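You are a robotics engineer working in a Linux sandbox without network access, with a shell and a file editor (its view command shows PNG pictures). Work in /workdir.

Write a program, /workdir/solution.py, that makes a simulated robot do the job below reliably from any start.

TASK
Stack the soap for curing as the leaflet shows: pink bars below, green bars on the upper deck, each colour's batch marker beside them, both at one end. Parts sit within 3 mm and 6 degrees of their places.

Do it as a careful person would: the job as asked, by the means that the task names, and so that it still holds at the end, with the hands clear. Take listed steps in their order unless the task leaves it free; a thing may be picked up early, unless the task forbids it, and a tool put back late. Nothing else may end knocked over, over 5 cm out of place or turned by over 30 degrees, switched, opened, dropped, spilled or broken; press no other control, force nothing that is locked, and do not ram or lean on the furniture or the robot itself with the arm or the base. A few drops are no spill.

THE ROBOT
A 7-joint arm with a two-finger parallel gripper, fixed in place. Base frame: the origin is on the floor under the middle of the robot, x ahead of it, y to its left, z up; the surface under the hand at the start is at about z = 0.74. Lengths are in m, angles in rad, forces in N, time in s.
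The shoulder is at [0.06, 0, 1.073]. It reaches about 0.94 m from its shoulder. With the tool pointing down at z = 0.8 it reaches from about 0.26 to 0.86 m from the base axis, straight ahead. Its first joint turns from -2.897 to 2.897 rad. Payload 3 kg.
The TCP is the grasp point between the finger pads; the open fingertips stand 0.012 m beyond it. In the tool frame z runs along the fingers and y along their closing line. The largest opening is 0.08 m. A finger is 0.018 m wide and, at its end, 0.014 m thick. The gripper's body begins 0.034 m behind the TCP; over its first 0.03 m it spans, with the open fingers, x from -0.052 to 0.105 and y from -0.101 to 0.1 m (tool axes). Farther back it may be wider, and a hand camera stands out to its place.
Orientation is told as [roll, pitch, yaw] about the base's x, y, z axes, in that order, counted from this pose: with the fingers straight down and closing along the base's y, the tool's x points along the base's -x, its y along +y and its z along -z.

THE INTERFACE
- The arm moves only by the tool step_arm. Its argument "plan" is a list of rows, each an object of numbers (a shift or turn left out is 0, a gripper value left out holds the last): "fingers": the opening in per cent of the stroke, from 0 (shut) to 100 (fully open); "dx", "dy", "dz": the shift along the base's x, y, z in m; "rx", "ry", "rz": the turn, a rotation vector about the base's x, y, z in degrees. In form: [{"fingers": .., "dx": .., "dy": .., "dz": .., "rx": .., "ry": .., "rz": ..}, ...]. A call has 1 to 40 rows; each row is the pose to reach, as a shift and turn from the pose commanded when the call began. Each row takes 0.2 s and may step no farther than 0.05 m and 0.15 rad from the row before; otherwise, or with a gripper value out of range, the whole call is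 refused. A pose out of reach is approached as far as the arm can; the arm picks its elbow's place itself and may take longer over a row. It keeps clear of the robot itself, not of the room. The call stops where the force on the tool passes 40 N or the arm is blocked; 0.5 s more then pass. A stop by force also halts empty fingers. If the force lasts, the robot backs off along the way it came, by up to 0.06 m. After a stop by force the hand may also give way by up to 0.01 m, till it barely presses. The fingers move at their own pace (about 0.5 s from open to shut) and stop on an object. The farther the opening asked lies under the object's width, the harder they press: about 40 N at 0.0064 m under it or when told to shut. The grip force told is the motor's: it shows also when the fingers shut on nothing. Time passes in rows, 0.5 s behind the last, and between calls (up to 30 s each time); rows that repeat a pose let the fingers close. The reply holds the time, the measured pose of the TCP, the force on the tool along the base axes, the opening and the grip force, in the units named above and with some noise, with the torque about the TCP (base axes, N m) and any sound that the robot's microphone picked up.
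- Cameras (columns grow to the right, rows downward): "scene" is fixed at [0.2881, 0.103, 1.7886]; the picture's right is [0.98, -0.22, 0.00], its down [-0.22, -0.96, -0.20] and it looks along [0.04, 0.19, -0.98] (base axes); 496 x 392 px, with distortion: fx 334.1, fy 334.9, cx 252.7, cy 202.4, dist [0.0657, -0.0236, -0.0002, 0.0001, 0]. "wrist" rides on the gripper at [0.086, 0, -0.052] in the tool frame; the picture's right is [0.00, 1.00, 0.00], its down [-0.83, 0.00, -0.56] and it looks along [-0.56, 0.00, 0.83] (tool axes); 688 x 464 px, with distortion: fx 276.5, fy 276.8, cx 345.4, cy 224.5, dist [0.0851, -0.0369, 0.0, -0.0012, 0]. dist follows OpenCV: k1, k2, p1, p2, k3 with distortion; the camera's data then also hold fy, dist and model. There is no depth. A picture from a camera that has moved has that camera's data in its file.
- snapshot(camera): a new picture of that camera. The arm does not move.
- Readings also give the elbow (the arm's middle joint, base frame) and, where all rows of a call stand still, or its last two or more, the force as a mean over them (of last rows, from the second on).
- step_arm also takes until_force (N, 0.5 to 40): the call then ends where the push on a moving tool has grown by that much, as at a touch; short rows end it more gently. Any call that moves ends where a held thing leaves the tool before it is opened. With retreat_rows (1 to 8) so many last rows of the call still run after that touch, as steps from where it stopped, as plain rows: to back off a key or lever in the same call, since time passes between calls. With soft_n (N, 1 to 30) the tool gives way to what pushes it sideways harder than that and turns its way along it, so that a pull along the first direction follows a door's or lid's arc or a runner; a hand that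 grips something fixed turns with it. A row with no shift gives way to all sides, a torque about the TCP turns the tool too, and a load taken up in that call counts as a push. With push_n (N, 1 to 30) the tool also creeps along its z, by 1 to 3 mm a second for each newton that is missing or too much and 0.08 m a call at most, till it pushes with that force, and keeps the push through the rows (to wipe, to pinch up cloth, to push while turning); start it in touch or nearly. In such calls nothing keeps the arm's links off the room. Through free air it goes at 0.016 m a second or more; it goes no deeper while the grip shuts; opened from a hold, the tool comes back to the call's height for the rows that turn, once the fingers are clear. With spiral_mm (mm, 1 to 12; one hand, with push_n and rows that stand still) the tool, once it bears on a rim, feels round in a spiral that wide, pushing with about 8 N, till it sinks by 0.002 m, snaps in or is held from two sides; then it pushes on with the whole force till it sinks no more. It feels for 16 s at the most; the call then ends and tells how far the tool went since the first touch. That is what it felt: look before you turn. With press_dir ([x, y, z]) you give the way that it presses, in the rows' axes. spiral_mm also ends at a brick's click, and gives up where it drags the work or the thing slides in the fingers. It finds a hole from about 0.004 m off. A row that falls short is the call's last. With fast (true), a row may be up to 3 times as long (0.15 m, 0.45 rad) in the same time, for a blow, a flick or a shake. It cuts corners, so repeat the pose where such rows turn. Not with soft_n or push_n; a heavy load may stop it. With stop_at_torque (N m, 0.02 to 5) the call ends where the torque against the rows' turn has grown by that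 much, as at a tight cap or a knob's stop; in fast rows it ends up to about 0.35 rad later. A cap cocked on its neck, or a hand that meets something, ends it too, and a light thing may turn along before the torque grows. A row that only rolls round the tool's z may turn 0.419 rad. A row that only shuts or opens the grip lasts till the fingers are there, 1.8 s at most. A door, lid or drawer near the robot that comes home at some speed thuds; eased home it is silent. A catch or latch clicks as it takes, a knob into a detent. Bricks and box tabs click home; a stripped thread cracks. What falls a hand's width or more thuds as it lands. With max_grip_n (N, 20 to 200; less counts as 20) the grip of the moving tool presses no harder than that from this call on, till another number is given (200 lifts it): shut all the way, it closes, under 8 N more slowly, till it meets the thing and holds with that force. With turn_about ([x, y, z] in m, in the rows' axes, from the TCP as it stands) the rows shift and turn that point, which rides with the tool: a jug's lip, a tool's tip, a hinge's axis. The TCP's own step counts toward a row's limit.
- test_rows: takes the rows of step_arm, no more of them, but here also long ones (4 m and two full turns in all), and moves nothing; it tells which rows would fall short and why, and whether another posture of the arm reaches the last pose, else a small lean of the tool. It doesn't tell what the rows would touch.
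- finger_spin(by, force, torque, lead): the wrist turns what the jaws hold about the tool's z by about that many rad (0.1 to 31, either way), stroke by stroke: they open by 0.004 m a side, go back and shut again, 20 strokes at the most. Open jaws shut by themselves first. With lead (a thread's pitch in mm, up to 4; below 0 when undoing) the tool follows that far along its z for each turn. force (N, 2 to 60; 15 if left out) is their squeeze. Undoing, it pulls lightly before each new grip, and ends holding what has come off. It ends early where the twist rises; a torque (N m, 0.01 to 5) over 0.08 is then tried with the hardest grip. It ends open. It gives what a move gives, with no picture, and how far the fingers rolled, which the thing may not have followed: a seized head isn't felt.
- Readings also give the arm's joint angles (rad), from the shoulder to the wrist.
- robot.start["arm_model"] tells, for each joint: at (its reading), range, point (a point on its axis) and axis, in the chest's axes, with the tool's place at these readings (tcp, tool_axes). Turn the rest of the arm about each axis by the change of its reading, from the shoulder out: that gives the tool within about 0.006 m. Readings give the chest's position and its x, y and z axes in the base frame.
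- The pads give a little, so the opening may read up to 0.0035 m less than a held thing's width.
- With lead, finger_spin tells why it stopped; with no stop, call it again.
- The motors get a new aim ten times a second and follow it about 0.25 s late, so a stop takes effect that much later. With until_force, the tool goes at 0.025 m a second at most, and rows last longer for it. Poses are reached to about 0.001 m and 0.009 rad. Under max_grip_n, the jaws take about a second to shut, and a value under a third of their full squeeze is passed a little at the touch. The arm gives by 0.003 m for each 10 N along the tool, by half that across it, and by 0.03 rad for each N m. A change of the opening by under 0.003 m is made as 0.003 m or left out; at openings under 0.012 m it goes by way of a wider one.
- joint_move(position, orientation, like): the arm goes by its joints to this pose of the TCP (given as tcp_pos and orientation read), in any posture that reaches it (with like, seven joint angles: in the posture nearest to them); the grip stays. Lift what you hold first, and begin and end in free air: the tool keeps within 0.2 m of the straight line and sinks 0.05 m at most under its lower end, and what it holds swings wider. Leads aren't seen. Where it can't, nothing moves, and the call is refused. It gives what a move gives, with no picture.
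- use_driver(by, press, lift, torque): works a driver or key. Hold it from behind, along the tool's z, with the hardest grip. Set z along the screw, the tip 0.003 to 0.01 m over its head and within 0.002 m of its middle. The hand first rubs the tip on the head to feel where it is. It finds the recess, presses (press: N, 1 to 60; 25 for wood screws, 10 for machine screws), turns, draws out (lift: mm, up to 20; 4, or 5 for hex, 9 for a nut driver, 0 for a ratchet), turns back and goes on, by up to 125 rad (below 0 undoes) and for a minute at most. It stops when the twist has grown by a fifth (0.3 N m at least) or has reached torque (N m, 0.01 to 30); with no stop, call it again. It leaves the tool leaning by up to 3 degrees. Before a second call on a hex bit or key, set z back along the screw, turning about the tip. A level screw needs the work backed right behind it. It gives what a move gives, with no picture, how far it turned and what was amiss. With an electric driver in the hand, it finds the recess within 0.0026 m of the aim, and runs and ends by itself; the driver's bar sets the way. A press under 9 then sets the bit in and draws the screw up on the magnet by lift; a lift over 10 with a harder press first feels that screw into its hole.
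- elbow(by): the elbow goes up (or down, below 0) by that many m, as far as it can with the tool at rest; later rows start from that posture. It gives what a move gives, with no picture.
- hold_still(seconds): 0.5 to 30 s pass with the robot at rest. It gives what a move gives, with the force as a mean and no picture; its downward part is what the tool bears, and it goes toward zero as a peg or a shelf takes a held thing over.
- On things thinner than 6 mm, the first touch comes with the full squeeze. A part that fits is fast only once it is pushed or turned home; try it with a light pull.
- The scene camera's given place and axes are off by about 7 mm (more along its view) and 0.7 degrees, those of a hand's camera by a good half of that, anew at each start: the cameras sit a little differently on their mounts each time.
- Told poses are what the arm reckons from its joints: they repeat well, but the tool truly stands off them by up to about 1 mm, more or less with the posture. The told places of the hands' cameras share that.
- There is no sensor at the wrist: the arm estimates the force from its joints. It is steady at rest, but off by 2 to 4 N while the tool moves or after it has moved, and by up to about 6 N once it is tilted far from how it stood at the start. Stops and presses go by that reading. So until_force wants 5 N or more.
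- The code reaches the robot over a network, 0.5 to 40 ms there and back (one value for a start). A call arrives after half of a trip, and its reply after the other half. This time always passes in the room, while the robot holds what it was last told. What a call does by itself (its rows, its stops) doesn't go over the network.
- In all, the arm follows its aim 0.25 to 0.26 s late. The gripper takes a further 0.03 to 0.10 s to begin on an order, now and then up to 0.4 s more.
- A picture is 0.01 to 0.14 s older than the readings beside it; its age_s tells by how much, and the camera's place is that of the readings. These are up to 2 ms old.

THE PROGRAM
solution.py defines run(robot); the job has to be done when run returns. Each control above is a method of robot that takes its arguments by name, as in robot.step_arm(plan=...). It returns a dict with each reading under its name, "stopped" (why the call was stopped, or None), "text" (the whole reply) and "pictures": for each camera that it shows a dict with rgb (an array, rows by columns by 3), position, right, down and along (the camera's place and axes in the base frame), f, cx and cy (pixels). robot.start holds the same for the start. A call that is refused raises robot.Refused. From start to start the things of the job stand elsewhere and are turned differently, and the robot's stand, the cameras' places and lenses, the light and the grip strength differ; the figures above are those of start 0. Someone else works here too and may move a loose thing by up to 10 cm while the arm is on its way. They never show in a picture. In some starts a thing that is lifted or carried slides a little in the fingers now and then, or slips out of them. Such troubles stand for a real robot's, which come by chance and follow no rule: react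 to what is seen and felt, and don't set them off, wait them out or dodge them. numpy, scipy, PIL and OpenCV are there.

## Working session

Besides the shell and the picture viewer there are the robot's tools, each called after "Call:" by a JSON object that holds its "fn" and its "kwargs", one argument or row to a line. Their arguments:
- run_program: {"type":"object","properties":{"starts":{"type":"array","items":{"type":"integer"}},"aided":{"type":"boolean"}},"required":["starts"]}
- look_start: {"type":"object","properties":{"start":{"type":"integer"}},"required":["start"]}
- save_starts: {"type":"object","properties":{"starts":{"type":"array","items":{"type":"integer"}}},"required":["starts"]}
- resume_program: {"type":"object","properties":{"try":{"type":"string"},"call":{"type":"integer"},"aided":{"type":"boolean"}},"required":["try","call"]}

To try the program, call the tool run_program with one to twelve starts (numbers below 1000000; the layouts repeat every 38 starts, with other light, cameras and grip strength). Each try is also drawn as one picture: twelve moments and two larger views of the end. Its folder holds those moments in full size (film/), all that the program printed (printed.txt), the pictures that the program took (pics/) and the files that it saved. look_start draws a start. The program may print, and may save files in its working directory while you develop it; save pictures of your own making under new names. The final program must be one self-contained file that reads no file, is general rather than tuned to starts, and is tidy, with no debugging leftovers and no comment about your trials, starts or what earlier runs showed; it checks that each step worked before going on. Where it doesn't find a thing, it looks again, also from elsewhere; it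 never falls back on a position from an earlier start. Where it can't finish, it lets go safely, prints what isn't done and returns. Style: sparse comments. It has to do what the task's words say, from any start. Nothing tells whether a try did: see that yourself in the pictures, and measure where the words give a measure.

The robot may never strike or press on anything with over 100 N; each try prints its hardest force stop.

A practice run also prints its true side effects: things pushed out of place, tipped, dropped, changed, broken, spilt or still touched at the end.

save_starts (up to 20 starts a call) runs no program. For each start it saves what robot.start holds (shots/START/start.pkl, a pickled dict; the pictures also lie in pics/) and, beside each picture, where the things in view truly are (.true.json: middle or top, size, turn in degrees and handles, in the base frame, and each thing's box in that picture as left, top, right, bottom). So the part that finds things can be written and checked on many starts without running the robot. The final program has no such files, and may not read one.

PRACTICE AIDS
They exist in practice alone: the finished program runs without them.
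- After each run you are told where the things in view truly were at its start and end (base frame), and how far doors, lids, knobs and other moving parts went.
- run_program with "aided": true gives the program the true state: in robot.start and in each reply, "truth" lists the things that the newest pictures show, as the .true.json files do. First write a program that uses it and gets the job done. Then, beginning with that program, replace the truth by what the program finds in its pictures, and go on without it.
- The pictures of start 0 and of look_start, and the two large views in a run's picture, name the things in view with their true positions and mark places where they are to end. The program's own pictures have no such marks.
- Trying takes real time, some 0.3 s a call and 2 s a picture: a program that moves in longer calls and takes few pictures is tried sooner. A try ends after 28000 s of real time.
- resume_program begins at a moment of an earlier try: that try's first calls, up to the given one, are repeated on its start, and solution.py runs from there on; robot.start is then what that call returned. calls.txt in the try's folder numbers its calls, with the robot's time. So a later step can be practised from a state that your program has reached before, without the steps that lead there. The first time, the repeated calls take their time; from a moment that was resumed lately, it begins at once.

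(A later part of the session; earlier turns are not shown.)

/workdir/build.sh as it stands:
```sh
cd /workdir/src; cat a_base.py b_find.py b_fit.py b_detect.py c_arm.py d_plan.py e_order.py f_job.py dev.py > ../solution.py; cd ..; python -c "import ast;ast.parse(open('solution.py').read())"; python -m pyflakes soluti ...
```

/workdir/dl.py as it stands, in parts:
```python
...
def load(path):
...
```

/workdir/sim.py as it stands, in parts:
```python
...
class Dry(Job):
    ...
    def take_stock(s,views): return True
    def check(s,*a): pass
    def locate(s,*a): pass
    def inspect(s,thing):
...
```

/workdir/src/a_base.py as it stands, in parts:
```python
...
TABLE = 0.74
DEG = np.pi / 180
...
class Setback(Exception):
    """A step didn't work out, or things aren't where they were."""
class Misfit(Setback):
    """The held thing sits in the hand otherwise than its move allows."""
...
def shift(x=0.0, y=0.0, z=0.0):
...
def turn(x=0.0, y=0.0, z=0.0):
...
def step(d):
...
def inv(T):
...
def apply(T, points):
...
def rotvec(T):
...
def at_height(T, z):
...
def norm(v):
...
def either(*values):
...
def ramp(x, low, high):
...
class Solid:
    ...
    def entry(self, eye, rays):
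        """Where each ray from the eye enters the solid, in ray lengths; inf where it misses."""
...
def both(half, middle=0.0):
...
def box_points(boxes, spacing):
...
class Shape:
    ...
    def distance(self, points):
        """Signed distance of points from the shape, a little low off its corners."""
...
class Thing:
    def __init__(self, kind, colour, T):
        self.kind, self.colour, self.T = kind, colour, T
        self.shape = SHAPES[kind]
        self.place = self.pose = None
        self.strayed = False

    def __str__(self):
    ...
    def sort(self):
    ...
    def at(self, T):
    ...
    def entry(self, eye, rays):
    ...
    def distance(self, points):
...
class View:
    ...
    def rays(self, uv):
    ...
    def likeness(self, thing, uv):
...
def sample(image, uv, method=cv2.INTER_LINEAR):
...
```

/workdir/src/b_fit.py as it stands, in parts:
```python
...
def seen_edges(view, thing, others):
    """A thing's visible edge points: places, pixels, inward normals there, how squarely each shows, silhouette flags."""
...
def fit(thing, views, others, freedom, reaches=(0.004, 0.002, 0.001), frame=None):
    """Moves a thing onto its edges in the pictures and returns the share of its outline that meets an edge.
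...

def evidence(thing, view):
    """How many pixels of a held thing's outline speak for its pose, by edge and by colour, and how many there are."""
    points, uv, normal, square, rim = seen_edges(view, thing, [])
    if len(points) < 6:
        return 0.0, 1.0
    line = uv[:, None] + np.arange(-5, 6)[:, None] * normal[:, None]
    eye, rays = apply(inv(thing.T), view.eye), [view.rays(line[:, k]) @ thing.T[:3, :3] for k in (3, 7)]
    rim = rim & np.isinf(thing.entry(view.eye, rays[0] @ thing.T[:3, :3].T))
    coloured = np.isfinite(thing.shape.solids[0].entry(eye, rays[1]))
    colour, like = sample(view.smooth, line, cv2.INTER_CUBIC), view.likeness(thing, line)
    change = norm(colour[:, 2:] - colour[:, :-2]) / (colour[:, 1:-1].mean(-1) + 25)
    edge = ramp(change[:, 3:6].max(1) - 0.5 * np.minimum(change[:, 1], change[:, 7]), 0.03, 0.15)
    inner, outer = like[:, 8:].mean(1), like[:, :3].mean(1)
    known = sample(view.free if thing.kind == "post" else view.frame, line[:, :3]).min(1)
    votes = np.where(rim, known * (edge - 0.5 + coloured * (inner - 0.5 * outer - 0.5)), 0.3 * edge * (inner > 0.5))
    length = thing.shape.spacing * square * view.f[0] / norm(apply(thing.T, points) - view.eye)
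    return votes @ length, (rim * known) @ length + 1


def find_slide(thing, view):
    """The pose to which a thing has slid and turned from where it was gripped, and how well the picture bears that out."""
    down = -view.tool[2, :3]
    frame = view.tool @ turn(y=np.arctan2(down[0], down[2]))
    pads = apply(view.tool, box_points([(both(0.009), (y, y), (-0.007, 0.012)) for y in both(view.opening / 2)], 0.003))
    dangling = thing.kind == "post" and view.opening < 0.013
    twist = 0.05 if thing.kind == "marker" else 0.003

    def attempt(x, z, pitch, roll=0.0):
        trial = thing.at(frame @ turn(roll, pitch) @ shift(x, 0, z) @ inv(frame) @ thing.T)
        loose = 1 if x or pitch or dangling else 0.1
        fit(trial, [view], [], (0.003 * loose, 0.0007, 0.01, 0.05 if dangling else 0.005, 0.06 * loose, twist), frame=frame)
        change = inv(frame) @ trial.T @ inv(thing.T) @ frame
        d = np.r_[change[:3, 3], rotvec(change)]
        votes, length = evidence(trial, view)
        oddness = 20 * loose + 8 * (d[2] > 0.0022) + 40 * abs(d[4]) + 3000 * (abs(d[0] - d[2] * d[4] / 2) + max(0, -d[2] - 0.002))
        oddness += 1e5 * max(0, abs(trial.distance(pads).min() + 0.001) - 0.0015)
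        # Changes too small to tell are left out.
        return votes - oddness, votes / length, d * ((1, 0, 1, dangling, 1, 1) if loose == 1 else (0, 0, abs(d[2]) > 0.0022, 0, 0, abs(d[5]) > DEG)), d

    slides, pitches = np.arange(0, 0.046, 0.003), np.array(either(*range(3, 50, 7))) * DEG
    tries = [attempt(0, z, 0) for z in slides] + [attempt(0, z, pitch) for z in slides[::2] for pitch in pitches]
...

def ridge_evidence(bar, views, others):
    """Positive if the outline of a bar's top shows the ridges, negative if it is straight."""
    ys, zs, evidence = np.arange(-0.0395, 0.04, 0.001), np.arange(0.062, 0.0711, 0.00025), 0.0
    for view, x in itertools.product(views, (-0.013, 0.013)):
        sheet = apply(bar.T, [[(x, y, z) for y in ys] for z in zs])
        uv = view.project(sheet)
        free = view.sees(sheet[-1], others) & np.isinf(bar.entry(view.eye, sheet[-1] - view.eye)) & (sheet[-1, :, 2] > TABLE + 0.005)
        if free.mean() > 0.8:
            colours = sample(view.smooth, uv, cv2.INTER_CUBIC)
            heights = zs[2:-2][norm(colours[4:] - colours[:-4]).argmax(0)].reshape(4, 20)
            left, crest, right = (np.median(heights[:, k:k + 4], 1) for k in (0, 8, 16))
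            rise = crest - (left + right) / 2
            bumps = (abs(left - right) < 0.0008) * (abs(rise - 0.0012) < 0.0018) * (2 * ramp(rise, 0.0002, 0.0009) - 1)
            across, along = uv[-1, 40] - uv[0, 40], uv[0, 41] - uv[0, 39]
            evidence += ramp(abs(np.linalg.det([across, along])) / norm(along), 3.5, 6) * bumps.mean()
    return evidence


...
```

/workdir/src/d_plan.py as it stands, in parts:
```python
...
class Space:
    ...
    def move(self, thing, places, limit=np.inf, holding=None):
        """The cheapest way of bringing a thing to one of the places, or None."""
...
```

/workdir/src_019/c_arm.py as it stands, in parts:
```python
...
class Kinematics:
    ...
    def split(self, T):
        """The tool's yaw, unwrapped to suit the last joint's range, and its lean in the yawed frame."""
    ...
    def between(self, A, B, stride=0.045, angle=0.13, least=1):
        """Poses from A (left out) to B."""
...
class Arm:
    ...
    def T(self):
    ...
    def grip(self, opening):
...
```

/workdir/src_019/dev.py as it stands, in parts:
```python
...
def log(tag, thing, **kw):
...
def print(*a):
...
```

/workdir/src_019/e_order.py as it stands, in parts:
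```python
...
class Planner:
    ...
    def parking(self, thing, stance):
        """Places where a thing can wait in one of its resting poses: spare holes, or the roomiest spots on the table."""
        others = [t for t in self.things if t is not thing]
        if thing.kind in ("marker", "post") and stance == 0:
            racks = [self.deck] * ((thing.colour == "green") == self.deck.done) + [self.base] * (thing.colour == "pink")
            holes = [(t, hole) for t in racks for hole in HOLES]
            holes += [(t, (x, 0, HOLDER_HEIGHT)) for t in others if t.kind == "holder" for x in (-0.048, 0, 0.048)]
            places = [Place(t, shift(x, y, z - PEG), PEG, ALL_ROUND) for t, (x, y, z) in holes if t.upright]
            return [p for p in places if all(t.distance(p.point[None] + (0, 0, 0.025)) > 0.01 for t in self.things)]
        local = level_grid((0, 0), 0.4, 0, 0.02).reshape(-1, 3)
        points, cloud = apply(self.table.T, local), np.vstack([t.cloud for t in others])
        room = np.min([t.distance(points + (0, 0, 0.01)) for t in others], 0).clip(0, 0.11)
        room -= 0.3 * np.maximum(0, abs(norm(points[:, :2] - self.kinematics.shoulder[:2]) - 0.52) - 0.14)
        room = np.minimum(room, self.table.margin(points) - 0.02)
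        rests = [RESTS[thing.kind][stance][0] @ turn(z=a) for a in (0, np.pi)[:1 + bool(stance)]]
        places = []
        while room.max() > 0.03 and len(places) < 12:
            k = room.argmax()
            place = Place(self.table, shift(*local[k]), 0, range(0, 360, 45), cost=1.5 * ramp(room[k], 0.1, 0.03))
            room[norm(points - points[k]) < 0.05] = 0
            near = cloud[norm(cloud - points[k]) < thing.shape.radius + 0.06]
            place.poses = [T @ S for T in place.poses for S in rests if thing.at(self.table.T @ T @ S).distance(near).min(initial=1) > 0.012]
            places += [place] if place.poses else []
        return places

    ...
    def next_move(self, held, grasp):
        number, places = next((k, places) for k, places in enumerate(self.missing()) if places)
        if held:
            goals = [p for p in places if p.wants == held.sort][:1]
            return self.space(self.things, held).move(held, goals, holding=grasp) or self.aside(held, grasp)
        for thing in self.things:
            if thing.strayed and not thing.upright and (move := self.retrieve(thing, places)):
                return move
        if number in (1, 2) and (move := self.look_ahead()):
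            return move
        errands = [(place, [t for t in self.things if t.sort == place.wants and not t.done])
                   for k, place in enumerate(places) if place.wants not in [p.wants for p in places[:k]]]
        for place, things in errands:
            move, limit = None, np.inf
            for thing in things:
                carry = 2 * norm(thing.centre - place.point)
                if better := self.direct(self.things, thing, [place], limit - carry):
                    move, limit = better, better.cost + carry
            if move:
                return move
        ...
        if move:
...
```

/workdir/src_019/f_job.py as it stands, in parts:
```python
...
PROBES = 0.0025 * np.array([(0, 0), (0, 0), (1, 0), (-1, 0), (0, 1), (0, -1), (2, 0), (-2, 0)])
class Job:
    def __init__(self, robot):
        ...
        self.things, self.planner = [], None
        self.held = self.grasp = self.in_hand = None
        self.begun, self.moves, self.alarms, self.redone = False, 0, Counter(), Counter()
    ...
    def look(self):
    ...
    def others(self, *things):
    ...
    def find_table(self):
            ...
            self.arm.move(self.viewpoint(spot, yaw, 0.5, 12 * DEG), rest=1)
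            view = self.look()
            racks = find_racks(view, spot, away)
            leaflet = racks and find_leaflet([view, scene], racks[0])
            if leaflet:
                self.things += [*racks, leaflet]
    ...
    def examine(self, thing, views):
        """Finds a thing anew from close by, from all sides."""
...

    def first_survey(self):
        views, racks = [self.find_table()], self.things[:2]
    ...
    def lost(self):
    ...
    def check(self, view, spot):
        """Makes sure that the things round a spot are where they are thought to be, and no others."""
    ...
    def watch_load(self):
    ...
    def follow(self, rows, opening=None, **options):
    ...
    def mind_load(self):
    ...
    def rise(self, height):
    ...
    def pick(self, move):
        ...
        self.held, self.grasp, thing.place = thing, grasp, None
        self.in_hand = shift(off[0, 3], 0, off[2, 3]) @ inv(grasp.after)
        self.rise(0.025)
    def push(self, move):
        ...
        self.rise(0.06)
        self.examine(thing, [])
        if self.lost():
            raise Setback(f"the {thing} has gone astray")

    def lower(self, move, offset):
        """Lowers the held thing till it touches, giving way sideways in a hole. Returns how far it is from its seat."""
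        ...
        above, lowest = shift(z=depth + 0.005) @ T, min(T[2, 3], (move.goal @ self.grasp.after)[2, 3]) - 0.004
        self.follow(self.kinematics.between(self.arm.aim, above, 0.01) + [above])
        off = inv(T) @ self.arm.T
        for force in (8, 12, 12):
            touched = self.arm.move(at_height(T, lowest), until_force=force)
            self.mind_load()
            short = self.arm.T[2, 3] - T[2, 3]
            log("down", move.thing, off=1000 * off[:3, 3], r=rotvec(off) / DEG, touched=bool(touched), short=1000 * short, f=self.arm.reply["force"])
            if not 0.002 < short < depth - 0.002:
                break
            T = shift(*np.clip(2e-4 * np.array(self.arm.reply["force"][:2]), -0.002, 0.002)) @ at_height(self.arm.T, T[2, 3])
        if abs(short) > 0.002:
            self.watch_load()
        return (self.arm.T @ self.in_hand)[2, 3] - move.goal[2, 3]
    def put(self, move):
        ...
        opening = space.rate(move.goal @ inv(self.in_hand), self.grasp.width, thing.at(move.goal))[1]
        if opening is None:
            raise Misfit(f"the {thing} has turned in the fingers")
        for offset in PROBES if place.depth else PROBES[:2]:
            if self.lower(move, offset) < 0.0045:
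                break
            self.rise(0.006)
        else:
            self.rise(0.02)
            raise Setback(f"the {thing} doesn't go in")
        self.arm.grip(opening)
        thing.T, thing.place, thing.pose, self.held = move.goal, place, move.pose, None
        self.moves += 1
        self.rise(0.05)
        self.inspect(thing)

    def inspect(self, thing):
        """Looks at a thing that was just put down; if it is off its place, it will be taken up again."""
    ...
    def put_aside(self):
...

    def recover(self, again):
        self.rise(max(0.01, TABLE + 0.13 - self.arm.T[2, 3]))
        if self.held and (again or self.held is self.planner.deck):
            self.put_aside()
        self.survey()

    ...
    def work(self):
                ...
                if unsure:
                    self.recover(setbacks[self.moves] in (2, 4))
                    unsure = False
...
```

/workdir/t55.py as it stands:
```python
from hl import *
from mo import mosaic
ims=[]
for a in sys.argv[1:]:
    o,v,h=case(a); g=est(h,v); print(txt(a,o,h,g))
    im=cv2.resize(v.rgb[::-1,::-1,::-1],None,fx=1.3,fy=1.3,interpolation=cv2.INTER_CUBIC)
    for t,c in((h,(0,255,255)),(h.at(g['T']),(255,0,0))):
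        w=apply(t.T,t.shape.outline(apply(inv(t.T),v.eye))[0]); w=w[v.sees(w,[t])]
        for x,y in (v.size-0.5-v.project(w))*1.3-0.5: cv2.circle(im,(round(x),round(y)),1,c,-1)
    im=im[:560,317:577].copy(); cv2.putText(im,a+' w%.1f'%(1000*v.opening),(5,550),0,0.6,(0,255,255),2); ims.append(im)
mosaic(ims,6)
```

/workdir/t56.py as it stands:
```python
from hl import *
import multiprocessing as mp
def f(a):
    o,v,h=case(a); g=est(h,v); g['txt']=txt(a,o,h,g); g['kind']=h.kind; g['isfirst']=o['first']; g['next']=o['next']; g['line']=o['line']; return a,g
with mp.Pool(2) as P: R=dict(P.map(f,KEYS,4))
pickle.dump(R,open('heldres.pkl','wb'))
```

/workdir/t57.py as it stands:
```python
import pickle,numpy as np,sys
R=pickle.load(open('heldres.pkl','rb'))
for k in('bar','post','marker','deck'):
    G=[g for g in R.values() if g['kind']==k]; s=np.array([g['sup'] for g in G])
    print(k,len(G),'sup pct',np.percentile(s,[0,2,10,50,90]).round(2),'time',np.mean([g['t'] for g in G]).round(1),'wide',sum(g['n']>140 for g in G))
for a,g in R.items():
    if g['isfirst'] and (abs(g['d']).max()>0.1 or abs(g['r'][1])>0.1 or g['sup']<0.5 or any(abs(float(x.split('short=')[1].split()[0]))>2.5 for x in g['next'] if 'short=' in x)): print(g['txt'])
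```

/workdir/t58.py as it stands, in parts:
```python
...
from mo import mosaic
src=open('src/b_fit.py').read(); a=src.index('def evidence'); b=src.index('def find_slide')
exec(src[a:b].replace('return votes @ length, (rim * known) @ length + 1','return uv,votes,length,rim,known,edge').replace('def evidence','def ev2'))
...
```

View /workdir/v/a.png

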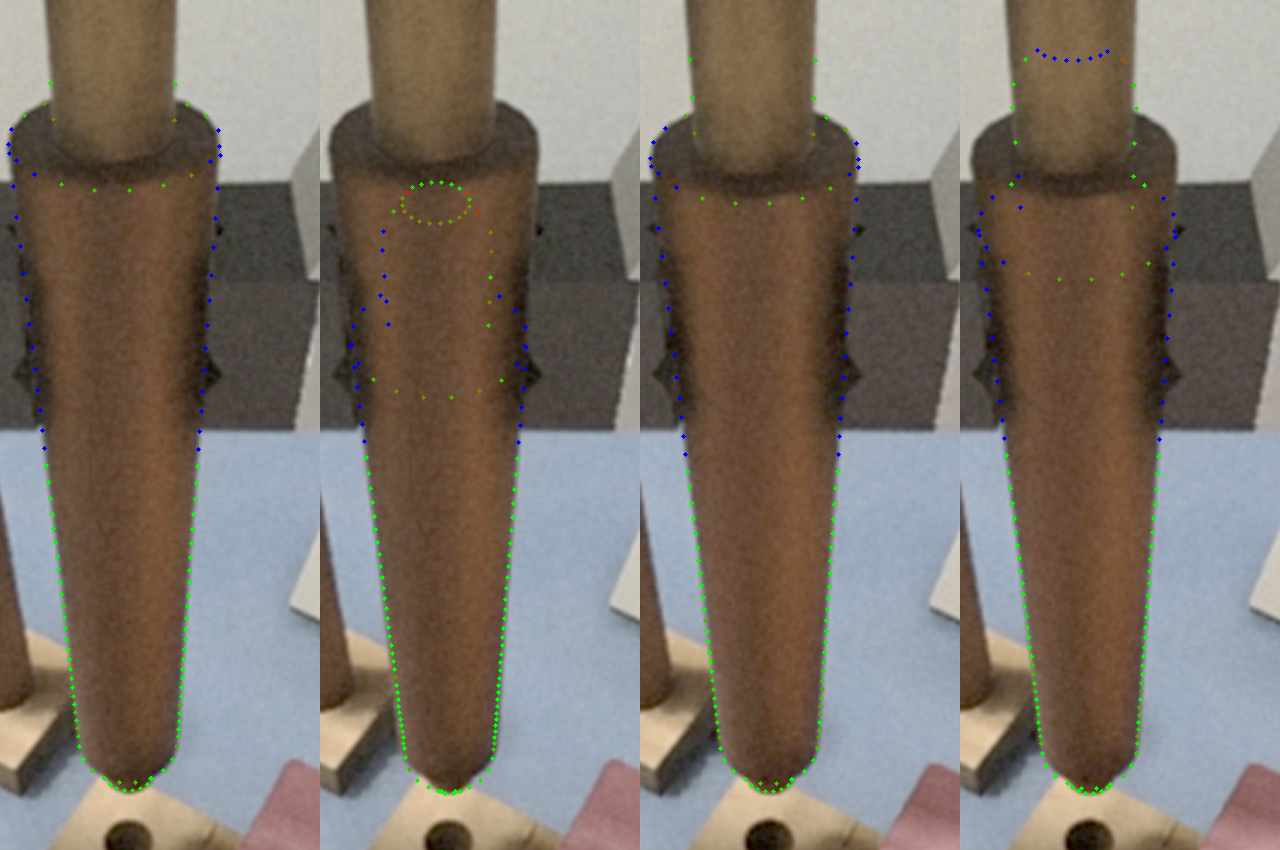

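```bash
cd /workdir; export OMP_NUM_THREADS=1 OPENBLAS_NUM_THREADS=1; python - <<'E'
s=open('src/b_fit.py').read()
a=s.index('def evidence('); b=s.index('def ridge_evidence')
new='''def evidence(thing, view):
    """How many pixels of a held thing's outline speak for its pose, by edge and by colour, and how many there are."""
    points, uv, normal, square, rim = seen_edges(view, thing, [])
    if len(points) < 6:
        return 0.0, 1.0
    line = uv[:, None] + np.arange(-5, 6)[:, None] * normal[:, None]
    rim = rim & np.isinf(thing.entry(view.eye, view.rays(line[:, 3])))
    on_body = np.isfinite(thing.shape.solids[0].entry(apply(inv(thing.T), view.eye), view.rays(line[:, 7]) @ thing.T[:3, :3]))
    colour = sample(view.smooth, line, cv2.INTER_CUBIC)
    change = norm(colour[:, 2:] - colour[:, :-2]) / (colour[:, 1:-1].mean(-1) + 25)
    edge = ramp(change[:, 3:6].max(1) - 0.5 * np.minimum(change[:, 1], change[:, 7]), 0.03, 0.15)
    inner, outer = view.likeness(thing, line[:, 8:]).mean(1), sample(view.like[thing.colour], line[:, :3]).mean(1)
    votes = np.where(rim, edge - 0.5 + on_body * (inner - 0.5) - 0.5 * outer, 0.4 * (edge - 0.3))
    length = thing.shape.spacing * square * view.f[0] / norm(apply(thing.T, points) - view.eye)
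    return votes @ length, rim @ length + 1


SURE_IN_HAND = {"bar": 0.65, "marker": 0.55, "post": 0.4, "deck": 0.4}


def find_slide(thing, view):
    """The pose to which a thing has slid and turned from where it was gripped, and whether the picture bears that out."""
    down = -view.tool[2, :3]
    frame = view.tool @ turn(y=np.arctan2(down[0], down[2]))
    pads = apply(view.tool, box_points([(both(0.009), (y, y), (-0.007, 0.012)) for y in both(view.opening / 2)], 0.003))
    dangling = thing.kind == "post" and view.opening < 0.013
    twist = 0.05 if thing.kind == "marker" else 0.003
    loose = np.array([0.003, 0.0007, 0.01, 0.05 if dangling else 0.005, 0.06, twist])

    def attempt(offset, freedom=loose):
        trial = thing.at(frame @ step(offset) @ inv(frame) @ thing.T)
        fit(trial, [view], [], freedom, frame=frame)
        change = inv(frame) @ trial.T @ inv(thing.T) @ frame
        d = np.r_[change[:3, 3], rotvec(change)]
        votes, length = evidence(trial, view)
        oddness = 8 * (d[2] > 0.0022) + 3000 * (abs(d[0] - d[2] * d[4] / 2) + max(0, -d[2] - 0.002))
        oddness += (20 * ramp(abs(d[4]), 0, 2 * DEG) + 40 * abs(d[4])) * (3 if thing.kind == "post" and not dangling else 1)
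        oddness += 1e5 * max(0, abs(trial.distance(pads).min() + 0.001) - 0.0015)
        return votes - oddness, votes / length, d

    slides, rng = np.arange(0, 0.046, 0.003), np.random.default_rng(0)
    tries = [attempt((0, 0, z, 0, 0, 0), loose * (0.1, 1, 1, 1, 0.1, 1)) for z in slides]
    first = tries[0]
    tries += [attempt((z * a / 2, 0, z, 0, a, 0)) for z in slides[::2] for a in np.array(either(*range(3, 50, 7))) * DEG]
    for scale in (1, 1, 0.5, 0.25):
        tries.sort(key=lambda t: -t[0])
        if tries[0][1] > SURE_IN_HAND[thing.kind] + 0.15 and not dangling:
            break
        tries += [attempt(t[2] + scale * rng.normal(0, (0.012, 0, 0.012, 0.07 * dangling, 0.2, 0))) for t in tries[:6] for _ in range(20)]
    score, support, d = max(tries, key=lambda t: t[0])
    # Changes too small to tell are left out.
    pivoted = abs(d[0]) > 0.0025 or abs(d[4]) > 2.5 * DEG or dangling
    d = d * (pivoted, 0, pivoted or abs(d[2]) > 0.0022, dangling, pivoted, abs(d[5]) > DEG)
    log("load", thing, first=first[1], sup=support, gain=score - first[0], d=1000 * d[:3], r=d[3:] / DEG, n=len(tries))
    return frame @ step(d) @ inv(frame) @ thing.T, support > SURE_IN_HAND[thing.kind]


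'''
s=s[:a]+new+s[b:]
open('src/b_fit.py','w').write(s)
s=open('t57.py').read()
s=s.replace("if g['isfirst'] and (abs(g['d']).max()>0.1 or abs(g['r'][1])>0.1 or g['sup']<0.5 or any(abs(float(x.split('short=')[1].split()[0]))>2.5 for x in g['next'] if 'short=' in x)): print(g['txt'])","if g['isfirst'] and (abs(g['d']).max()>0.1 or abs(g['r'][1])>0.1 or g['sup']<dict(bar=.7,marker=.6,post=.45,deck=.45)[g['kind']]): print(g['txt'])").replace("g['n']>140","g['n']>150")
open('t57.py','w').write(s)
E
timeout 575 python t56.py; python t57.py
```

```text
bar 288 sup pct [0.7  0.81 0.89 1.02 1.12] time 1.1 wide 11
post 125 sup pct [0.56 0.6  0.67 0.79 0.87] time 0.9 wide 4
marker 103 sup pct [0.17 0.19 0.22 0.83 1.01] time 2.4 wide 45
deck 40 sup pct [0.37 0.39 0.42 0.54 0.68] time 8.1 wide 30
13:44:130 m 1s 0.54>0.97 +134 d=4.7,1.9 r=-7.8,0.0 old=4.5,3.4,0.9 10.95 10.55 10.25
13:49:29 m 5s 0.23>0.29 +15 d=-0.0,0.0 r=-0.0,1.0 old=-0.1,1.1,-0.2 12.28 11.98
13:54:51 b 1s -0.27>1.00 +772 d=-2.5,19.7 r=-0.8,-0.0 old=-0.7,18.7,-2.6 1.96
13:57:153 p 1s 0.18>0.76 +252 d=0.0,20.6 r=0.0,0.0 old=0.0,20.6,0.0 0.09
13:57:190 m 1s 0.52>0.96 +152 d=-0.0,8.6 r=-0.0,0.0 old=-0.6,9.0,-0.6 0.11
14:40:30 m 4s 0.05>0.28 +145 d=5.2,0.4 r=8.1,0.0 old=-0.1,3.3,-0.2 10.73 10.13 9.83
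14:43:77 b 5s 0.57>0.70 +108 d=-0.0,0.0 r=0.0,0.0 old=-0.7,-1.3,-0.1 -0.00
14:43:183 d 10s 0.29>0.37 +200 d=-0.0,-0.0 r=-0.0,0.0 old=0.4,-0.2,-0.1 13.00 12.90
14:47:58 b 1s -0.13>1.04 +807 d=-0.0,21.7 r=0.0,0.0 old=0.4,20.9,-0.7 1.00
14:47:185 m 1s 0.66>1.01 +118 d=-3.5,1.0 r=0.6,0.0 old=-2.2,-0.6,-1.6 0.04
14:49:41 m 1s 0.75>0.89 +46 d=-2.9,-1.0 r=-1.4,0.0 old=-1.3,-0.9,-0.2 -0.90
14:49:270 d 11s 0.33>0.39 +157 d=-0.0,0.0 r=-0.0,-0.0 old=0.0,0.6,2.5 13.00 13.00
14:53:185 d 11s -0.24>0.52 +2255 d=0.0,5.5 r=-0.0,0.0 old=0.7,5.4,-0.1 0.91
14:57:188 b 2s 0.23>0.88 +306 d=16.2,-4.4 r=10.4,-0.0 old=-0.3,1.4,0.1 
16:76:181 p 2s 0.52>0.56 +3 d=-3.7,1.6 r=0.2,-0.0 old=-0.4,0.3,-0.0 0.00
16:77:213 b 1s 0.85>0.91 +76 d=-2.3,1.3 r=3.0,-0.0 old=-1.8,0.0,1.0 -0.20
16:79:119 m 4s 0.52>0.53 +2 d=0.0,0.0 r=-0.0,1.1 old=-0.1,0.2,0.3 0.10
16:79:241 d 10s 0.37>0.45 +186 d=-0.0,-0.0 r=-0.0,0.0 old=-0.1,-0.3,-0.7 0.10
16:80:167 d 11s 0.40>0.42 +87 d=0.0,0.0 r=0.0,0.0 old=1.3,0.4,0.4 -0.00
16:80:180 m 1s 0.76>0.94 +75 d=-2.5,2.3 r=0.4,0.0 old=-1.9,2.0,0.1 0.50
16:80:269 b 1s 0.85>1.08 +136 d=-3.0,1.0 r=0.4,0.0 old=-1.6,1.1,-0.9 0.00
16:82:102 p 4s 0.60>0.89 +378 d=0.1,25.2 r=0.2,-0.0 old=0.1,25.2,0.0 0.14
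16:82:133 m 1s 0.81>0.93 +41 d=2.2,-2.0 r=4.9,0.0 old=1.6,-1.2,0.4 9.24 8.94 8.54
16:86:29 m 1s 0.52>0.85 +43 d=-4.3,1.7 r=-7.3,-0.0 old=-0.2,3.3,-0.4 12.98 11.69
16:86:132 p 4s -0.06>0.84 +557 d=14.3,31.2 r=11.2,-0.0 old=-0.0,38.3,-0.0 5.13 3.83 2.53
16:86:203 p 1s 0.16>0.69 +204 d=-0.0,21.0 r=-0.0,-0.0 old=-0.4,38.8,-0.0 -17.11
16:88:129 b 1s -0.40>1.11 +910 d=0.0,24.4 r=0.0,-0.0 old=1.8,24.5,-0.4 -1.08
```

```bash
cd /workdir; export OMP_NUM_THREADS=1 OPENBLAS_NUM_THREADS=1; python t55.py 13:44:130 14:57:188 16:80:269 16:79:119 16:76:181 16:86:132 | cut -c1-60; grep -A4 -E "^\[269\] load" runs/016_start80/log.txt | grep put; grep -A4 -E "^\[213\] load" runs/016_start77/log.txt | grep put;  grep -A6 -E "^\[185\] load" runs/014_start47/log.txt | grep -E "put|down"; grep -A6 -E "^\[180\] load" runs/016_start80/log.txt | grep -E "put|down"; python - <<'E'
import pickle
R=pickle.load(open('heldres.pkl','rb'))
for a,g in R.items():
    if a.startswith(('13:44:1','16:86:3','16:82:1')) and g['kind']=='marker': print(g['txt'][:75])
E
```

```text
13:44:130 m 1s 0.54>0.97 +134 d=4.7,1.9 r=-7.8,0.0 old=4.5,3
14:57:188 b 2s 0.23>0.88 +306 d=16.2,-4.4 r=10.4,-0.0 old=-0
16:80:269 b 1s 0.85>1.08 +136 d=-3.0,1.0 r=0.4,0.0 old=-1.6,
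16:79:119 m 4s 0.52>0.53 +2 d=0.0,0.0 r=-0.0,1.1 old=-0.1,0.
16:76:181 p 2s 0.52>0.56 +3 d=-3.7,1.6 r=0.2,-0.0 old=-0.4,0
16:86:132 p 4s -0.06>0.84 +557 d=14.3,31.2 r=11.2,-0.0 old=-
[274] put green bar sup=0.71 d=(-0.0 0.2 0.0) r=(0.0 0.0 -0.3)
[218] put green bar sup=0.88 d=(0.2 0.8 0.0) r=(0.0 0.0 0.0)
[187] down green marker off=(8.8 -0.1 -15.6) r=(0.0 0.2 -0.0) touched=True short=0.04 f=(-0.6 0.8 0.5)
[190] put green marker sup=0.82 d=(0.1 -0.2 0.0) r=(0.0 0.0 -0.1)
[182] down green marker off=(-0.1 -0.1 -17.9) r=(0.0 -0.0 0.2) touched=True short=0.50 f=(1.0 1.1 0.1)
[185] put green marker sup=0.55 d=(-0.4 1.0 0.0) r=(0.0 0.0 -0.2)
13:44:130 m 1s 0.54>0.97 +134 d=4.7,1.9 r=-7.8,0.0 old=4.5,3.4,0.9 10.95 10
13:44:135 m 1s 0.54>0.98 +142 d=4.9,1.0 r=-4.7,0.0 old=0.3,-1.3,0.6 10.35 9
13:44:141 m 1s 0.58>0.99 +124 d=4.8,0.7 r=-3.4,0.0 old=0.1,-1.7,0.4 
13:44:152 m 5s 0.62>0.62 +0 d=-0.0,-0.0 r=-0.0,0.0 old=-1.1,-0.1,-0.3 -0.40
16:82:133 m 1s 0.81>0.93 +41 d=2.2,-2.0 r=4.9,0.0 old=1.6,-1.2,0.4 9.24 8.9
16:82:138 m 1s 0.79>1.01 +89 d=2.4,-2.1 r=6.2,0.0 old=1.6,-0.8,0.4 8.44 8.3
16:82:144 m 1s 0.76>1.01 +104 d=2.5,-2.4 r=6.7,0.0 old=0.7,0.2,0.2 8.54 7.7
16:82:150 m 1s 0.70>1.01 +144 d=2.1,-3.1 r=9.6,0.0 old=0.9,-1.2,0.4 7.24 6.
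16:82:156 m 1s 0.54>1.01 +202 d=1.7,-2.7 r=13.8,0.0 old=1.1,-1.4,0.2 6.24 5
16:82:162 m 1s 0.47>1.01 +234 d=1.8,-3.1 r=15.3,0.0 old=1.0,-1.4,0.1 5.74 4
16:82:168 m 1s 0.53>1.00 +201 d=1.1,-3.5 r=18.2,0.0 old=0.4,-1.4,0.1 
16:86:32 m 1s 0.46>0.81 +50 d=-4.0,1.7 r=-7.6,-0.0 old=-0.2,2.7,-4.9 11.69 
16:86:36 m 1s 0.56>0.80 +15 d=-4.2,1.9 r=-7.4,0.0 old=-6.4,-0.6,-1.1 11.85 
```

View /workdir/v/a.png

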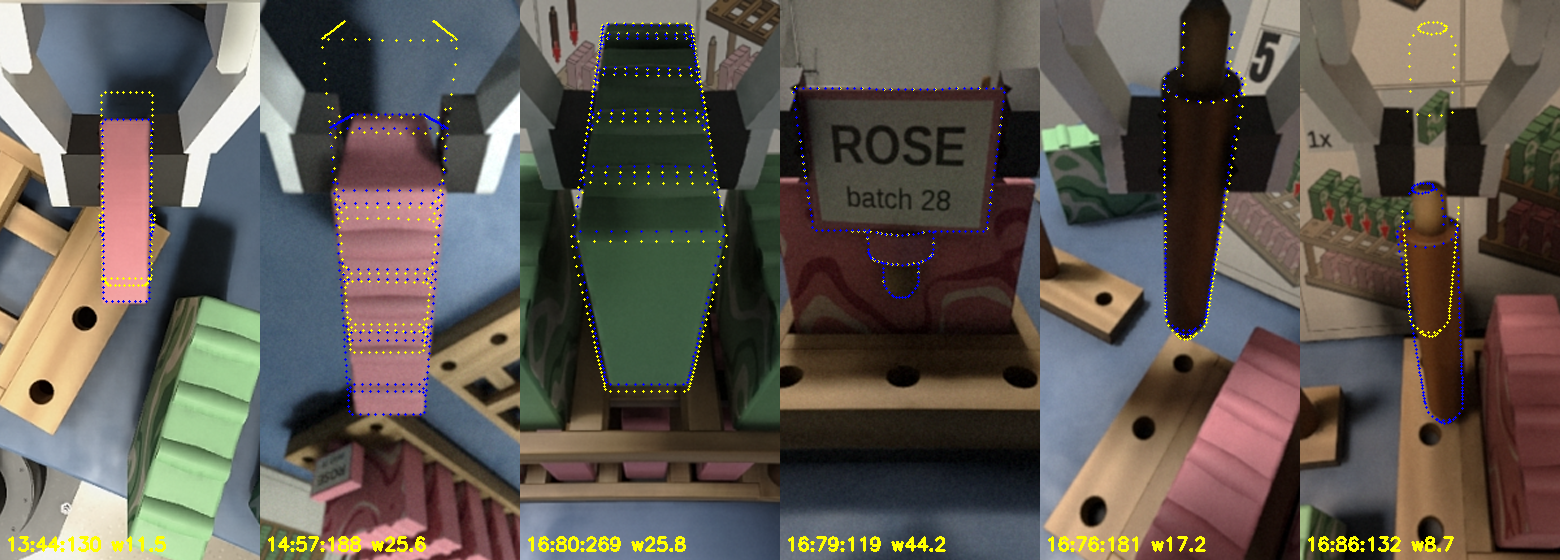

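```bash
cd /workdir; export OMP_NUM_THREADS=1 OPENBLAS_NUM_THREADS=1; python - <<'E'
def sub(f,*pairs):
    s=open(f).read()
    for a,b in pairs:
        assert s.count(a)==1,(f,a,s.count(a)); s=s.replace(a,b)
    open(f,'w').write(s)
sub('src/b_fit.py',
('"marker": 0.55, "post": 0.4, "deck": 0.4}','"marker": 0.45, "post": 0.45, "deck": 0.25}'),
('''    loose = np.array([0.003, 0.0007, 0.01, 0.05 if dangling else 0.005, 0.06, twist])
''','''    loose = np.array([0.003, 0.0007, 0.01, 0.05 if dangling else 0.005, 0.06, twist])
    stiff = loose * (0.1, 1, 1, 1, 0.1, 1)
'''),
('''        oddness = 8 * (d[2] > 0.0022) + 3000 * (abs(d[0] - d[2] * d[4] / 2) + max(0, -d[2] - 0.002))
        oddness += (20 * ramp(abs(d[4]), 0, 2 * DEG) + 40 * abs(d[4])) * (3 if thing.kind == "post" and not dangling else 1)
''','''        oddness = 3000 * abs(d[0] - d[2] * d[4] / 2) + 20 * ramp(abs(d[4]), 0, 2 * DEG) + 40 * abs(d[4])
        oddness *= 3 if thing.kind == "post" and not dangling else 1
        oddness += 8 * (d[2] > 0.0022) + 3000 * max(0, -d[2] - 0.002)
'''),
("loose * (0.1, 1, 1, 1, 0.1, 1)) for z in slides]","stiff) for z in slides]"),
('''    # Changes too small to tell are left out.
    pivoted = abs(d[0]) > 0.0025 or abs(d[4]) > 2.5 * DEG or dangling
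    d = d * (pivoted, 0, pivoted or abs(d[2]) > 0.0022, dangling, pivoted, abs(d[5]) > DEG)
''','''    if abs(d[0]) < 0.004 and abs(d[4]) < 3.5 * DEG and not dangling:
        # Changes too small to tell are left out.
        d = attempt(d * (0, 0, 1, 0, 0, 1), stiff)[2]
        d *= abs(d) > (np.inf, np.inf, 0.0022, np.inf, np.inf, DEG)
'''))
sub('src/a_base.py',("        self.strayed = False\n","        self.strayed = self.awry = False\n"))
sub('src/e_order.py',
('if thing.kind in ("marker", "post") and stance == 0:','if thing.kind in ("marker", "post") and stance == 0 and not thing.awry:'),
("goals = [p for p in places if p.wants == held.sort][:1]","goals = [p for p in places if p.wants == held.sort and not held.awry][:1]"))
sub('src/f_job.py',
("self.held = self.grasp = self.in_hand = None","self.held = self.grasp = self.gripped = self.in_hand = None"),
('''        view = self.look()
        self.held.T = find_slide(self.held, view, self.others(self.held))
        self.in_hand = inv(view.tool) @ self.held.T
''','''        view, thing = self.look(), self.held
        thing.T, plain = find_slide(thing.at(view.tool @ self.gripped), view)
        self.in_hand, thing.awry = inv(view.tool) @ thing.T, not plain
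'''),
("        self.in_hand = shift(off[0, 3], 0, off[2, 3]) @ inv(grasp.after)","        self.gripped = self.in_hand = shift(off[0, 3], 0, off[2, 3]) @ inv(grasp.after)"),
('''        self.follow(self.kinematics.between(self.arm.aim, above, 0.01) + [above])
        off = inv(T) @ self.arm.T
        for force in (8, 12, 12):
            touched = self.arm.move(at_height(T, lowest), until_force=force)
            self.mind_load()
            short = self.arm.T[2, 3] - T[2, 3]
''','''        if move.thing.awry:
            above, lowest = at_height(T, max(above[2, 3], self.arm.aim[2, 3])), lowest - 0.004
        self.follow(self.kinematics.between(self.arm.aim, above, 0.01) + [above])
        off = inv(T) @ self.arm.T
        short = np.inf
        for force in (8, 12, 12):
            touched = self.arm.move(at_height(T, lowest), until_force=force)
            self.mind_load()
            before, short = short, self.arm.T[2, 3] - T[2, 3]
'''),
("            if not 0.002 < short < depth - 0.002:","            if not 0.002 < short < min(depth - 0.002, before - 0.0006):"),
("        if abs(short) > 0.002:\n            self.watch_load()","        if abs(short) > 0.002 and depth:\n            self.watch_load()"),
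('''        if opening is None:
            raise Misfit(f"the {thing} has turned in the fingers")
        for offset in PROBES if place.depth else PROBES[:2]:
            if self.lower(move, offset) < 0.0045:
                break
            self.rise(0.006)
        else:
            self.rise(0.02)
            raise Setback(f"the {thing} doesn't go in")
        self.arm.grip(opening)
        thing.T, thing.place, thing.pose, self.held = move.goal, place, move.pose, None
        self.moves += 1
        self.rise(0.05)
        self.inspect(thing)
''','''        if opening is None or thing.awry and place.depth and thing.kind == "bar":
            raise Misfit(f"the {thing} has turned in the fingers")
        for count, offset in enumerate(PROBES, 1):
            short = self.lower(move, offset)
            if short < 0.0045 or not place.depth:
                break
            self.rise(0.006)
            if thing.awry and count > 1 or count == len(PROBES):
                self.rise(0.02)
                raise (Misfit if thing.awry else Setback)(f"the {thing} doesn't go in")
        self.arm.grip(opening)
        thing.T, thing.place, thing.pose, self.held = move.goal, place, move.pose, None
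        self.moves += 1
        self.rise(0.05)
        if not place.depth and (thing.awry or abs(short) > 0.0045) and thing.kind != "deck":
            return self.find_anew(thing)
        thing.awry = False
        self.inspect(thing)
'''),
('''        self.examine(thing, [])
        if self.lost():
            raise Setback(f"the {thing} has gone astray")
''','''        self.find_anew(thing)
'''),
('''    def first_survey(self):''','''    def find_anew(self, thing):
        self.examine(thing, [])
        if self.lost():
            raise Setback(f"the {thing} has gone astray")

    def first_survey(self):'''),
('''    def recover(self, again):
        self.rise(max(0.01, TABLE + 0.13 - self.arm.T[2, 3]))
        if self.held and (again or self.held is self.planner.deck):
            self.put_aside()
''','''    def recover(self, count):
        self.rise(max(0.01, TABLE + 0.13 - self.arm.T[2, 3]))
        if self.held and (count in (2, 4) or self.held is self.planner.deck):
            self.held.awry |= count == 4
            self.put_aside()
'''),
("self.recover(setbacks[self.moves] in (2, 4))","self.recover(setbacks[self.moves])"))
sub('sim.py',("    def check(s,*a): pass","    def check(s,*a): pass\n    def find_anew(s,*a): pass"))
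E
python t55.py 13:44:130 14:57:188 16:80:269 16:79:119 16:76:181 16:86:132 13:54:51 14:47:58 16:88:129 13:57:190 16:80:180 14:53:185 16:77:213 | cut -c1-80; timeout 500 python sim.py 0 1 2 3 4 5 6 7 8 9 > o0.txt & timeout 500 python sim.py 10 11 12 13 14 15 16 17 18 19 > o1.txt; wait; cut -c1-170 o0.txt o1.txt
```

```text
13:44:130 m 1s 0.54>0.97 +134 d=4.7,1.9 r=-7.8,0.0 old=4.5,3.4,0.9 10.95 10.55 1
14:57:188 b 2s 0.23>0.88 +306 d=16.2,-4.4 r=10.4,-0.0 old=-0.3,1.4,0.1 
16:80:269 b 1s 0.85>1.08 +136 d=-0.0,0.0 r=-0.0,-0.0 old=-1.6,1.1,-0.9 0.00
16:79:119 m 4s 0.52>0.53 +2 d=-0.0,0.0 r=0.0,1.5 old=-0.1,0.2,0.3 0.10
16:76:181 p 4s 0.52>0.53 +1 d=-0.0,0.0 r=-0.0,0.0 old=-0.4,0.3,-0.0 0.00
16:86:132 p 4s -0.06>0.84 +557 d=14.3,31.2 r=11.2,-0.7 old=-0.0,38.3,-0.0 5.13 3
13:54:51 b 1s -0.27>1.00 +772 d=-0.0,18.1 r=-0.0,-0.0 old=-0.7,18.7,-2.6 1.96
14:47:58 b 1s -0.13>1.04 +807 d=-0.0,22.3 r=-0.0,0.0 old=0.4,20.9,-0.7 1.00
16:88:129 b 1s -0.40>1.11 +910 d=0.0,24.9 r=0.0,-0.0 old=1.8,24.5,-0.4 -1.08
13:57:190 m 1s 0.52>0.96 +152 d=-0.0,8.6 r=-0.0,0.0 old=-0.6,9.0,-0.6 0.11
16:80:180 m 1s 0.76>0.94 +75 d=-0.0,0.0 r=0.0,0.0 old=-1.9,2.0,0.1 0.50
14:53:185 d 2s -0.24>0.51 +2236 d=0.0,5.6 r=-0.0,0.0 old=0.7,5.4,-0.1 0.91
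16:77:213 b 1s 0.85>0.91 +76 d=-0.0,0.0 r=-0.0,-0.0 old=-1.8,0.0,1.0 -0.20
0 23 moves 19s 1113 rows low 23/23 0.1s n=21 pB4 pB5 gB/15,15>table P>deck gB>table pM10/25,70>holder pM5/25,25 gB4
1 19 moves 11s 959 rows low 19/19 0.1s n=21 pB5 gM4/25,25 gB4
2 19 moves 12s 928 rows low 19/19 0.1s n=21 pB4 gB4
3 21 moves 16s 1023 rows low 21/21 0.1s n=21 pB5 pB5 P>deck pM4/25,25 gB/15,15>table gM4/30,30 gB4
4 19 moves 12s 929 rows low 19/19 0.1s n=21 pB4 pB5 gB5/15,15
5 19 moves 10s 922 rows low 19/19 0.1s n=20 pM4/22,20 pB4 pB6 gB5/15,15
6 21 moves 14s 1003 rows low 21/21 0.1s n=20 pB4 P>deck pM14/30,10>deck gB4
7 19 moves 11s 905 rows low 19/19 0.1s n=21 pM/20,20 pB4 pB4 gB5 gB5/15,15
8 19 moves 11s 902 rows low 19/19 0.1s n=19 pB5 pB5 gB5/15,15
9 23 moves 12s 1117 rows low 22/23 0.1s n=20 pB5 P>deck P/15,15>deck gM7/30,30>holder gB>table gB5/15,15
10 19 moves 9s 905 rows low 19/19 0.1s n=20 pM11/34,20 pB4 gM/25,25 gB5
11 20 moves 11s 1008 rows low 19/20 0.1s n=22 pM/14,10 pB4 pB5 gB4>table gM/19,10
12 21 moves 10s 1006 rows low 21/21 0.1s n=20 pB4 pB5 gB>table gB4>table gB5/15,15
13 19 moves 13s 911 rows low 19/19 0.1s n=20 pB4 pB4 gM4/29,25 gB4 gB5/15,15
14 20 moves 10s 941 rows low 20/20 0.1s n=20 pB4 pB5 gB>table gB5/15,15
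15 20 moves 11s 1024 rows low 20/20 0.1s n=23 pB4 pB5 pB5 gB4>table gB5/15,15
16 22 moves 15s 1134 rows low 22/22 0.1s n=23 pB4 pB4 gB>table P>deck pM15/57,55>deck gM/20,20 gB5/15,15 gB7/15,15
17 20 moves 9s 1030 rows low 20/20 0.1s n=22 pB5 pB5 gB>table gB5 gB6/15,15
18 20 moves 12s 992 rows low 19/20 0.1s n=20 gB6/15,15>table gB4
19 19 moves 10s 888 rows low 19/19 0.1s n=19 pB4 pB5 gM4 gB5/15,15
```

```bash
cd /workdir; export OMP_NUM_THREADS=1 OPENBLAS_NUM_THREADS=1; sh build.sh; cp -r src src_020; (nohup timeout 3000 python rec.py bar:2,4,7,9,11,13,14,15,23,24,25,26,30,31,32,34,35,41,45,47,48,49,50,58,64,66,72,73,77,82,89,93,96,99,108,109,110,111,112,113,114,115,117 > rec.out 2>&1 &)
```

```text
(no output)
```

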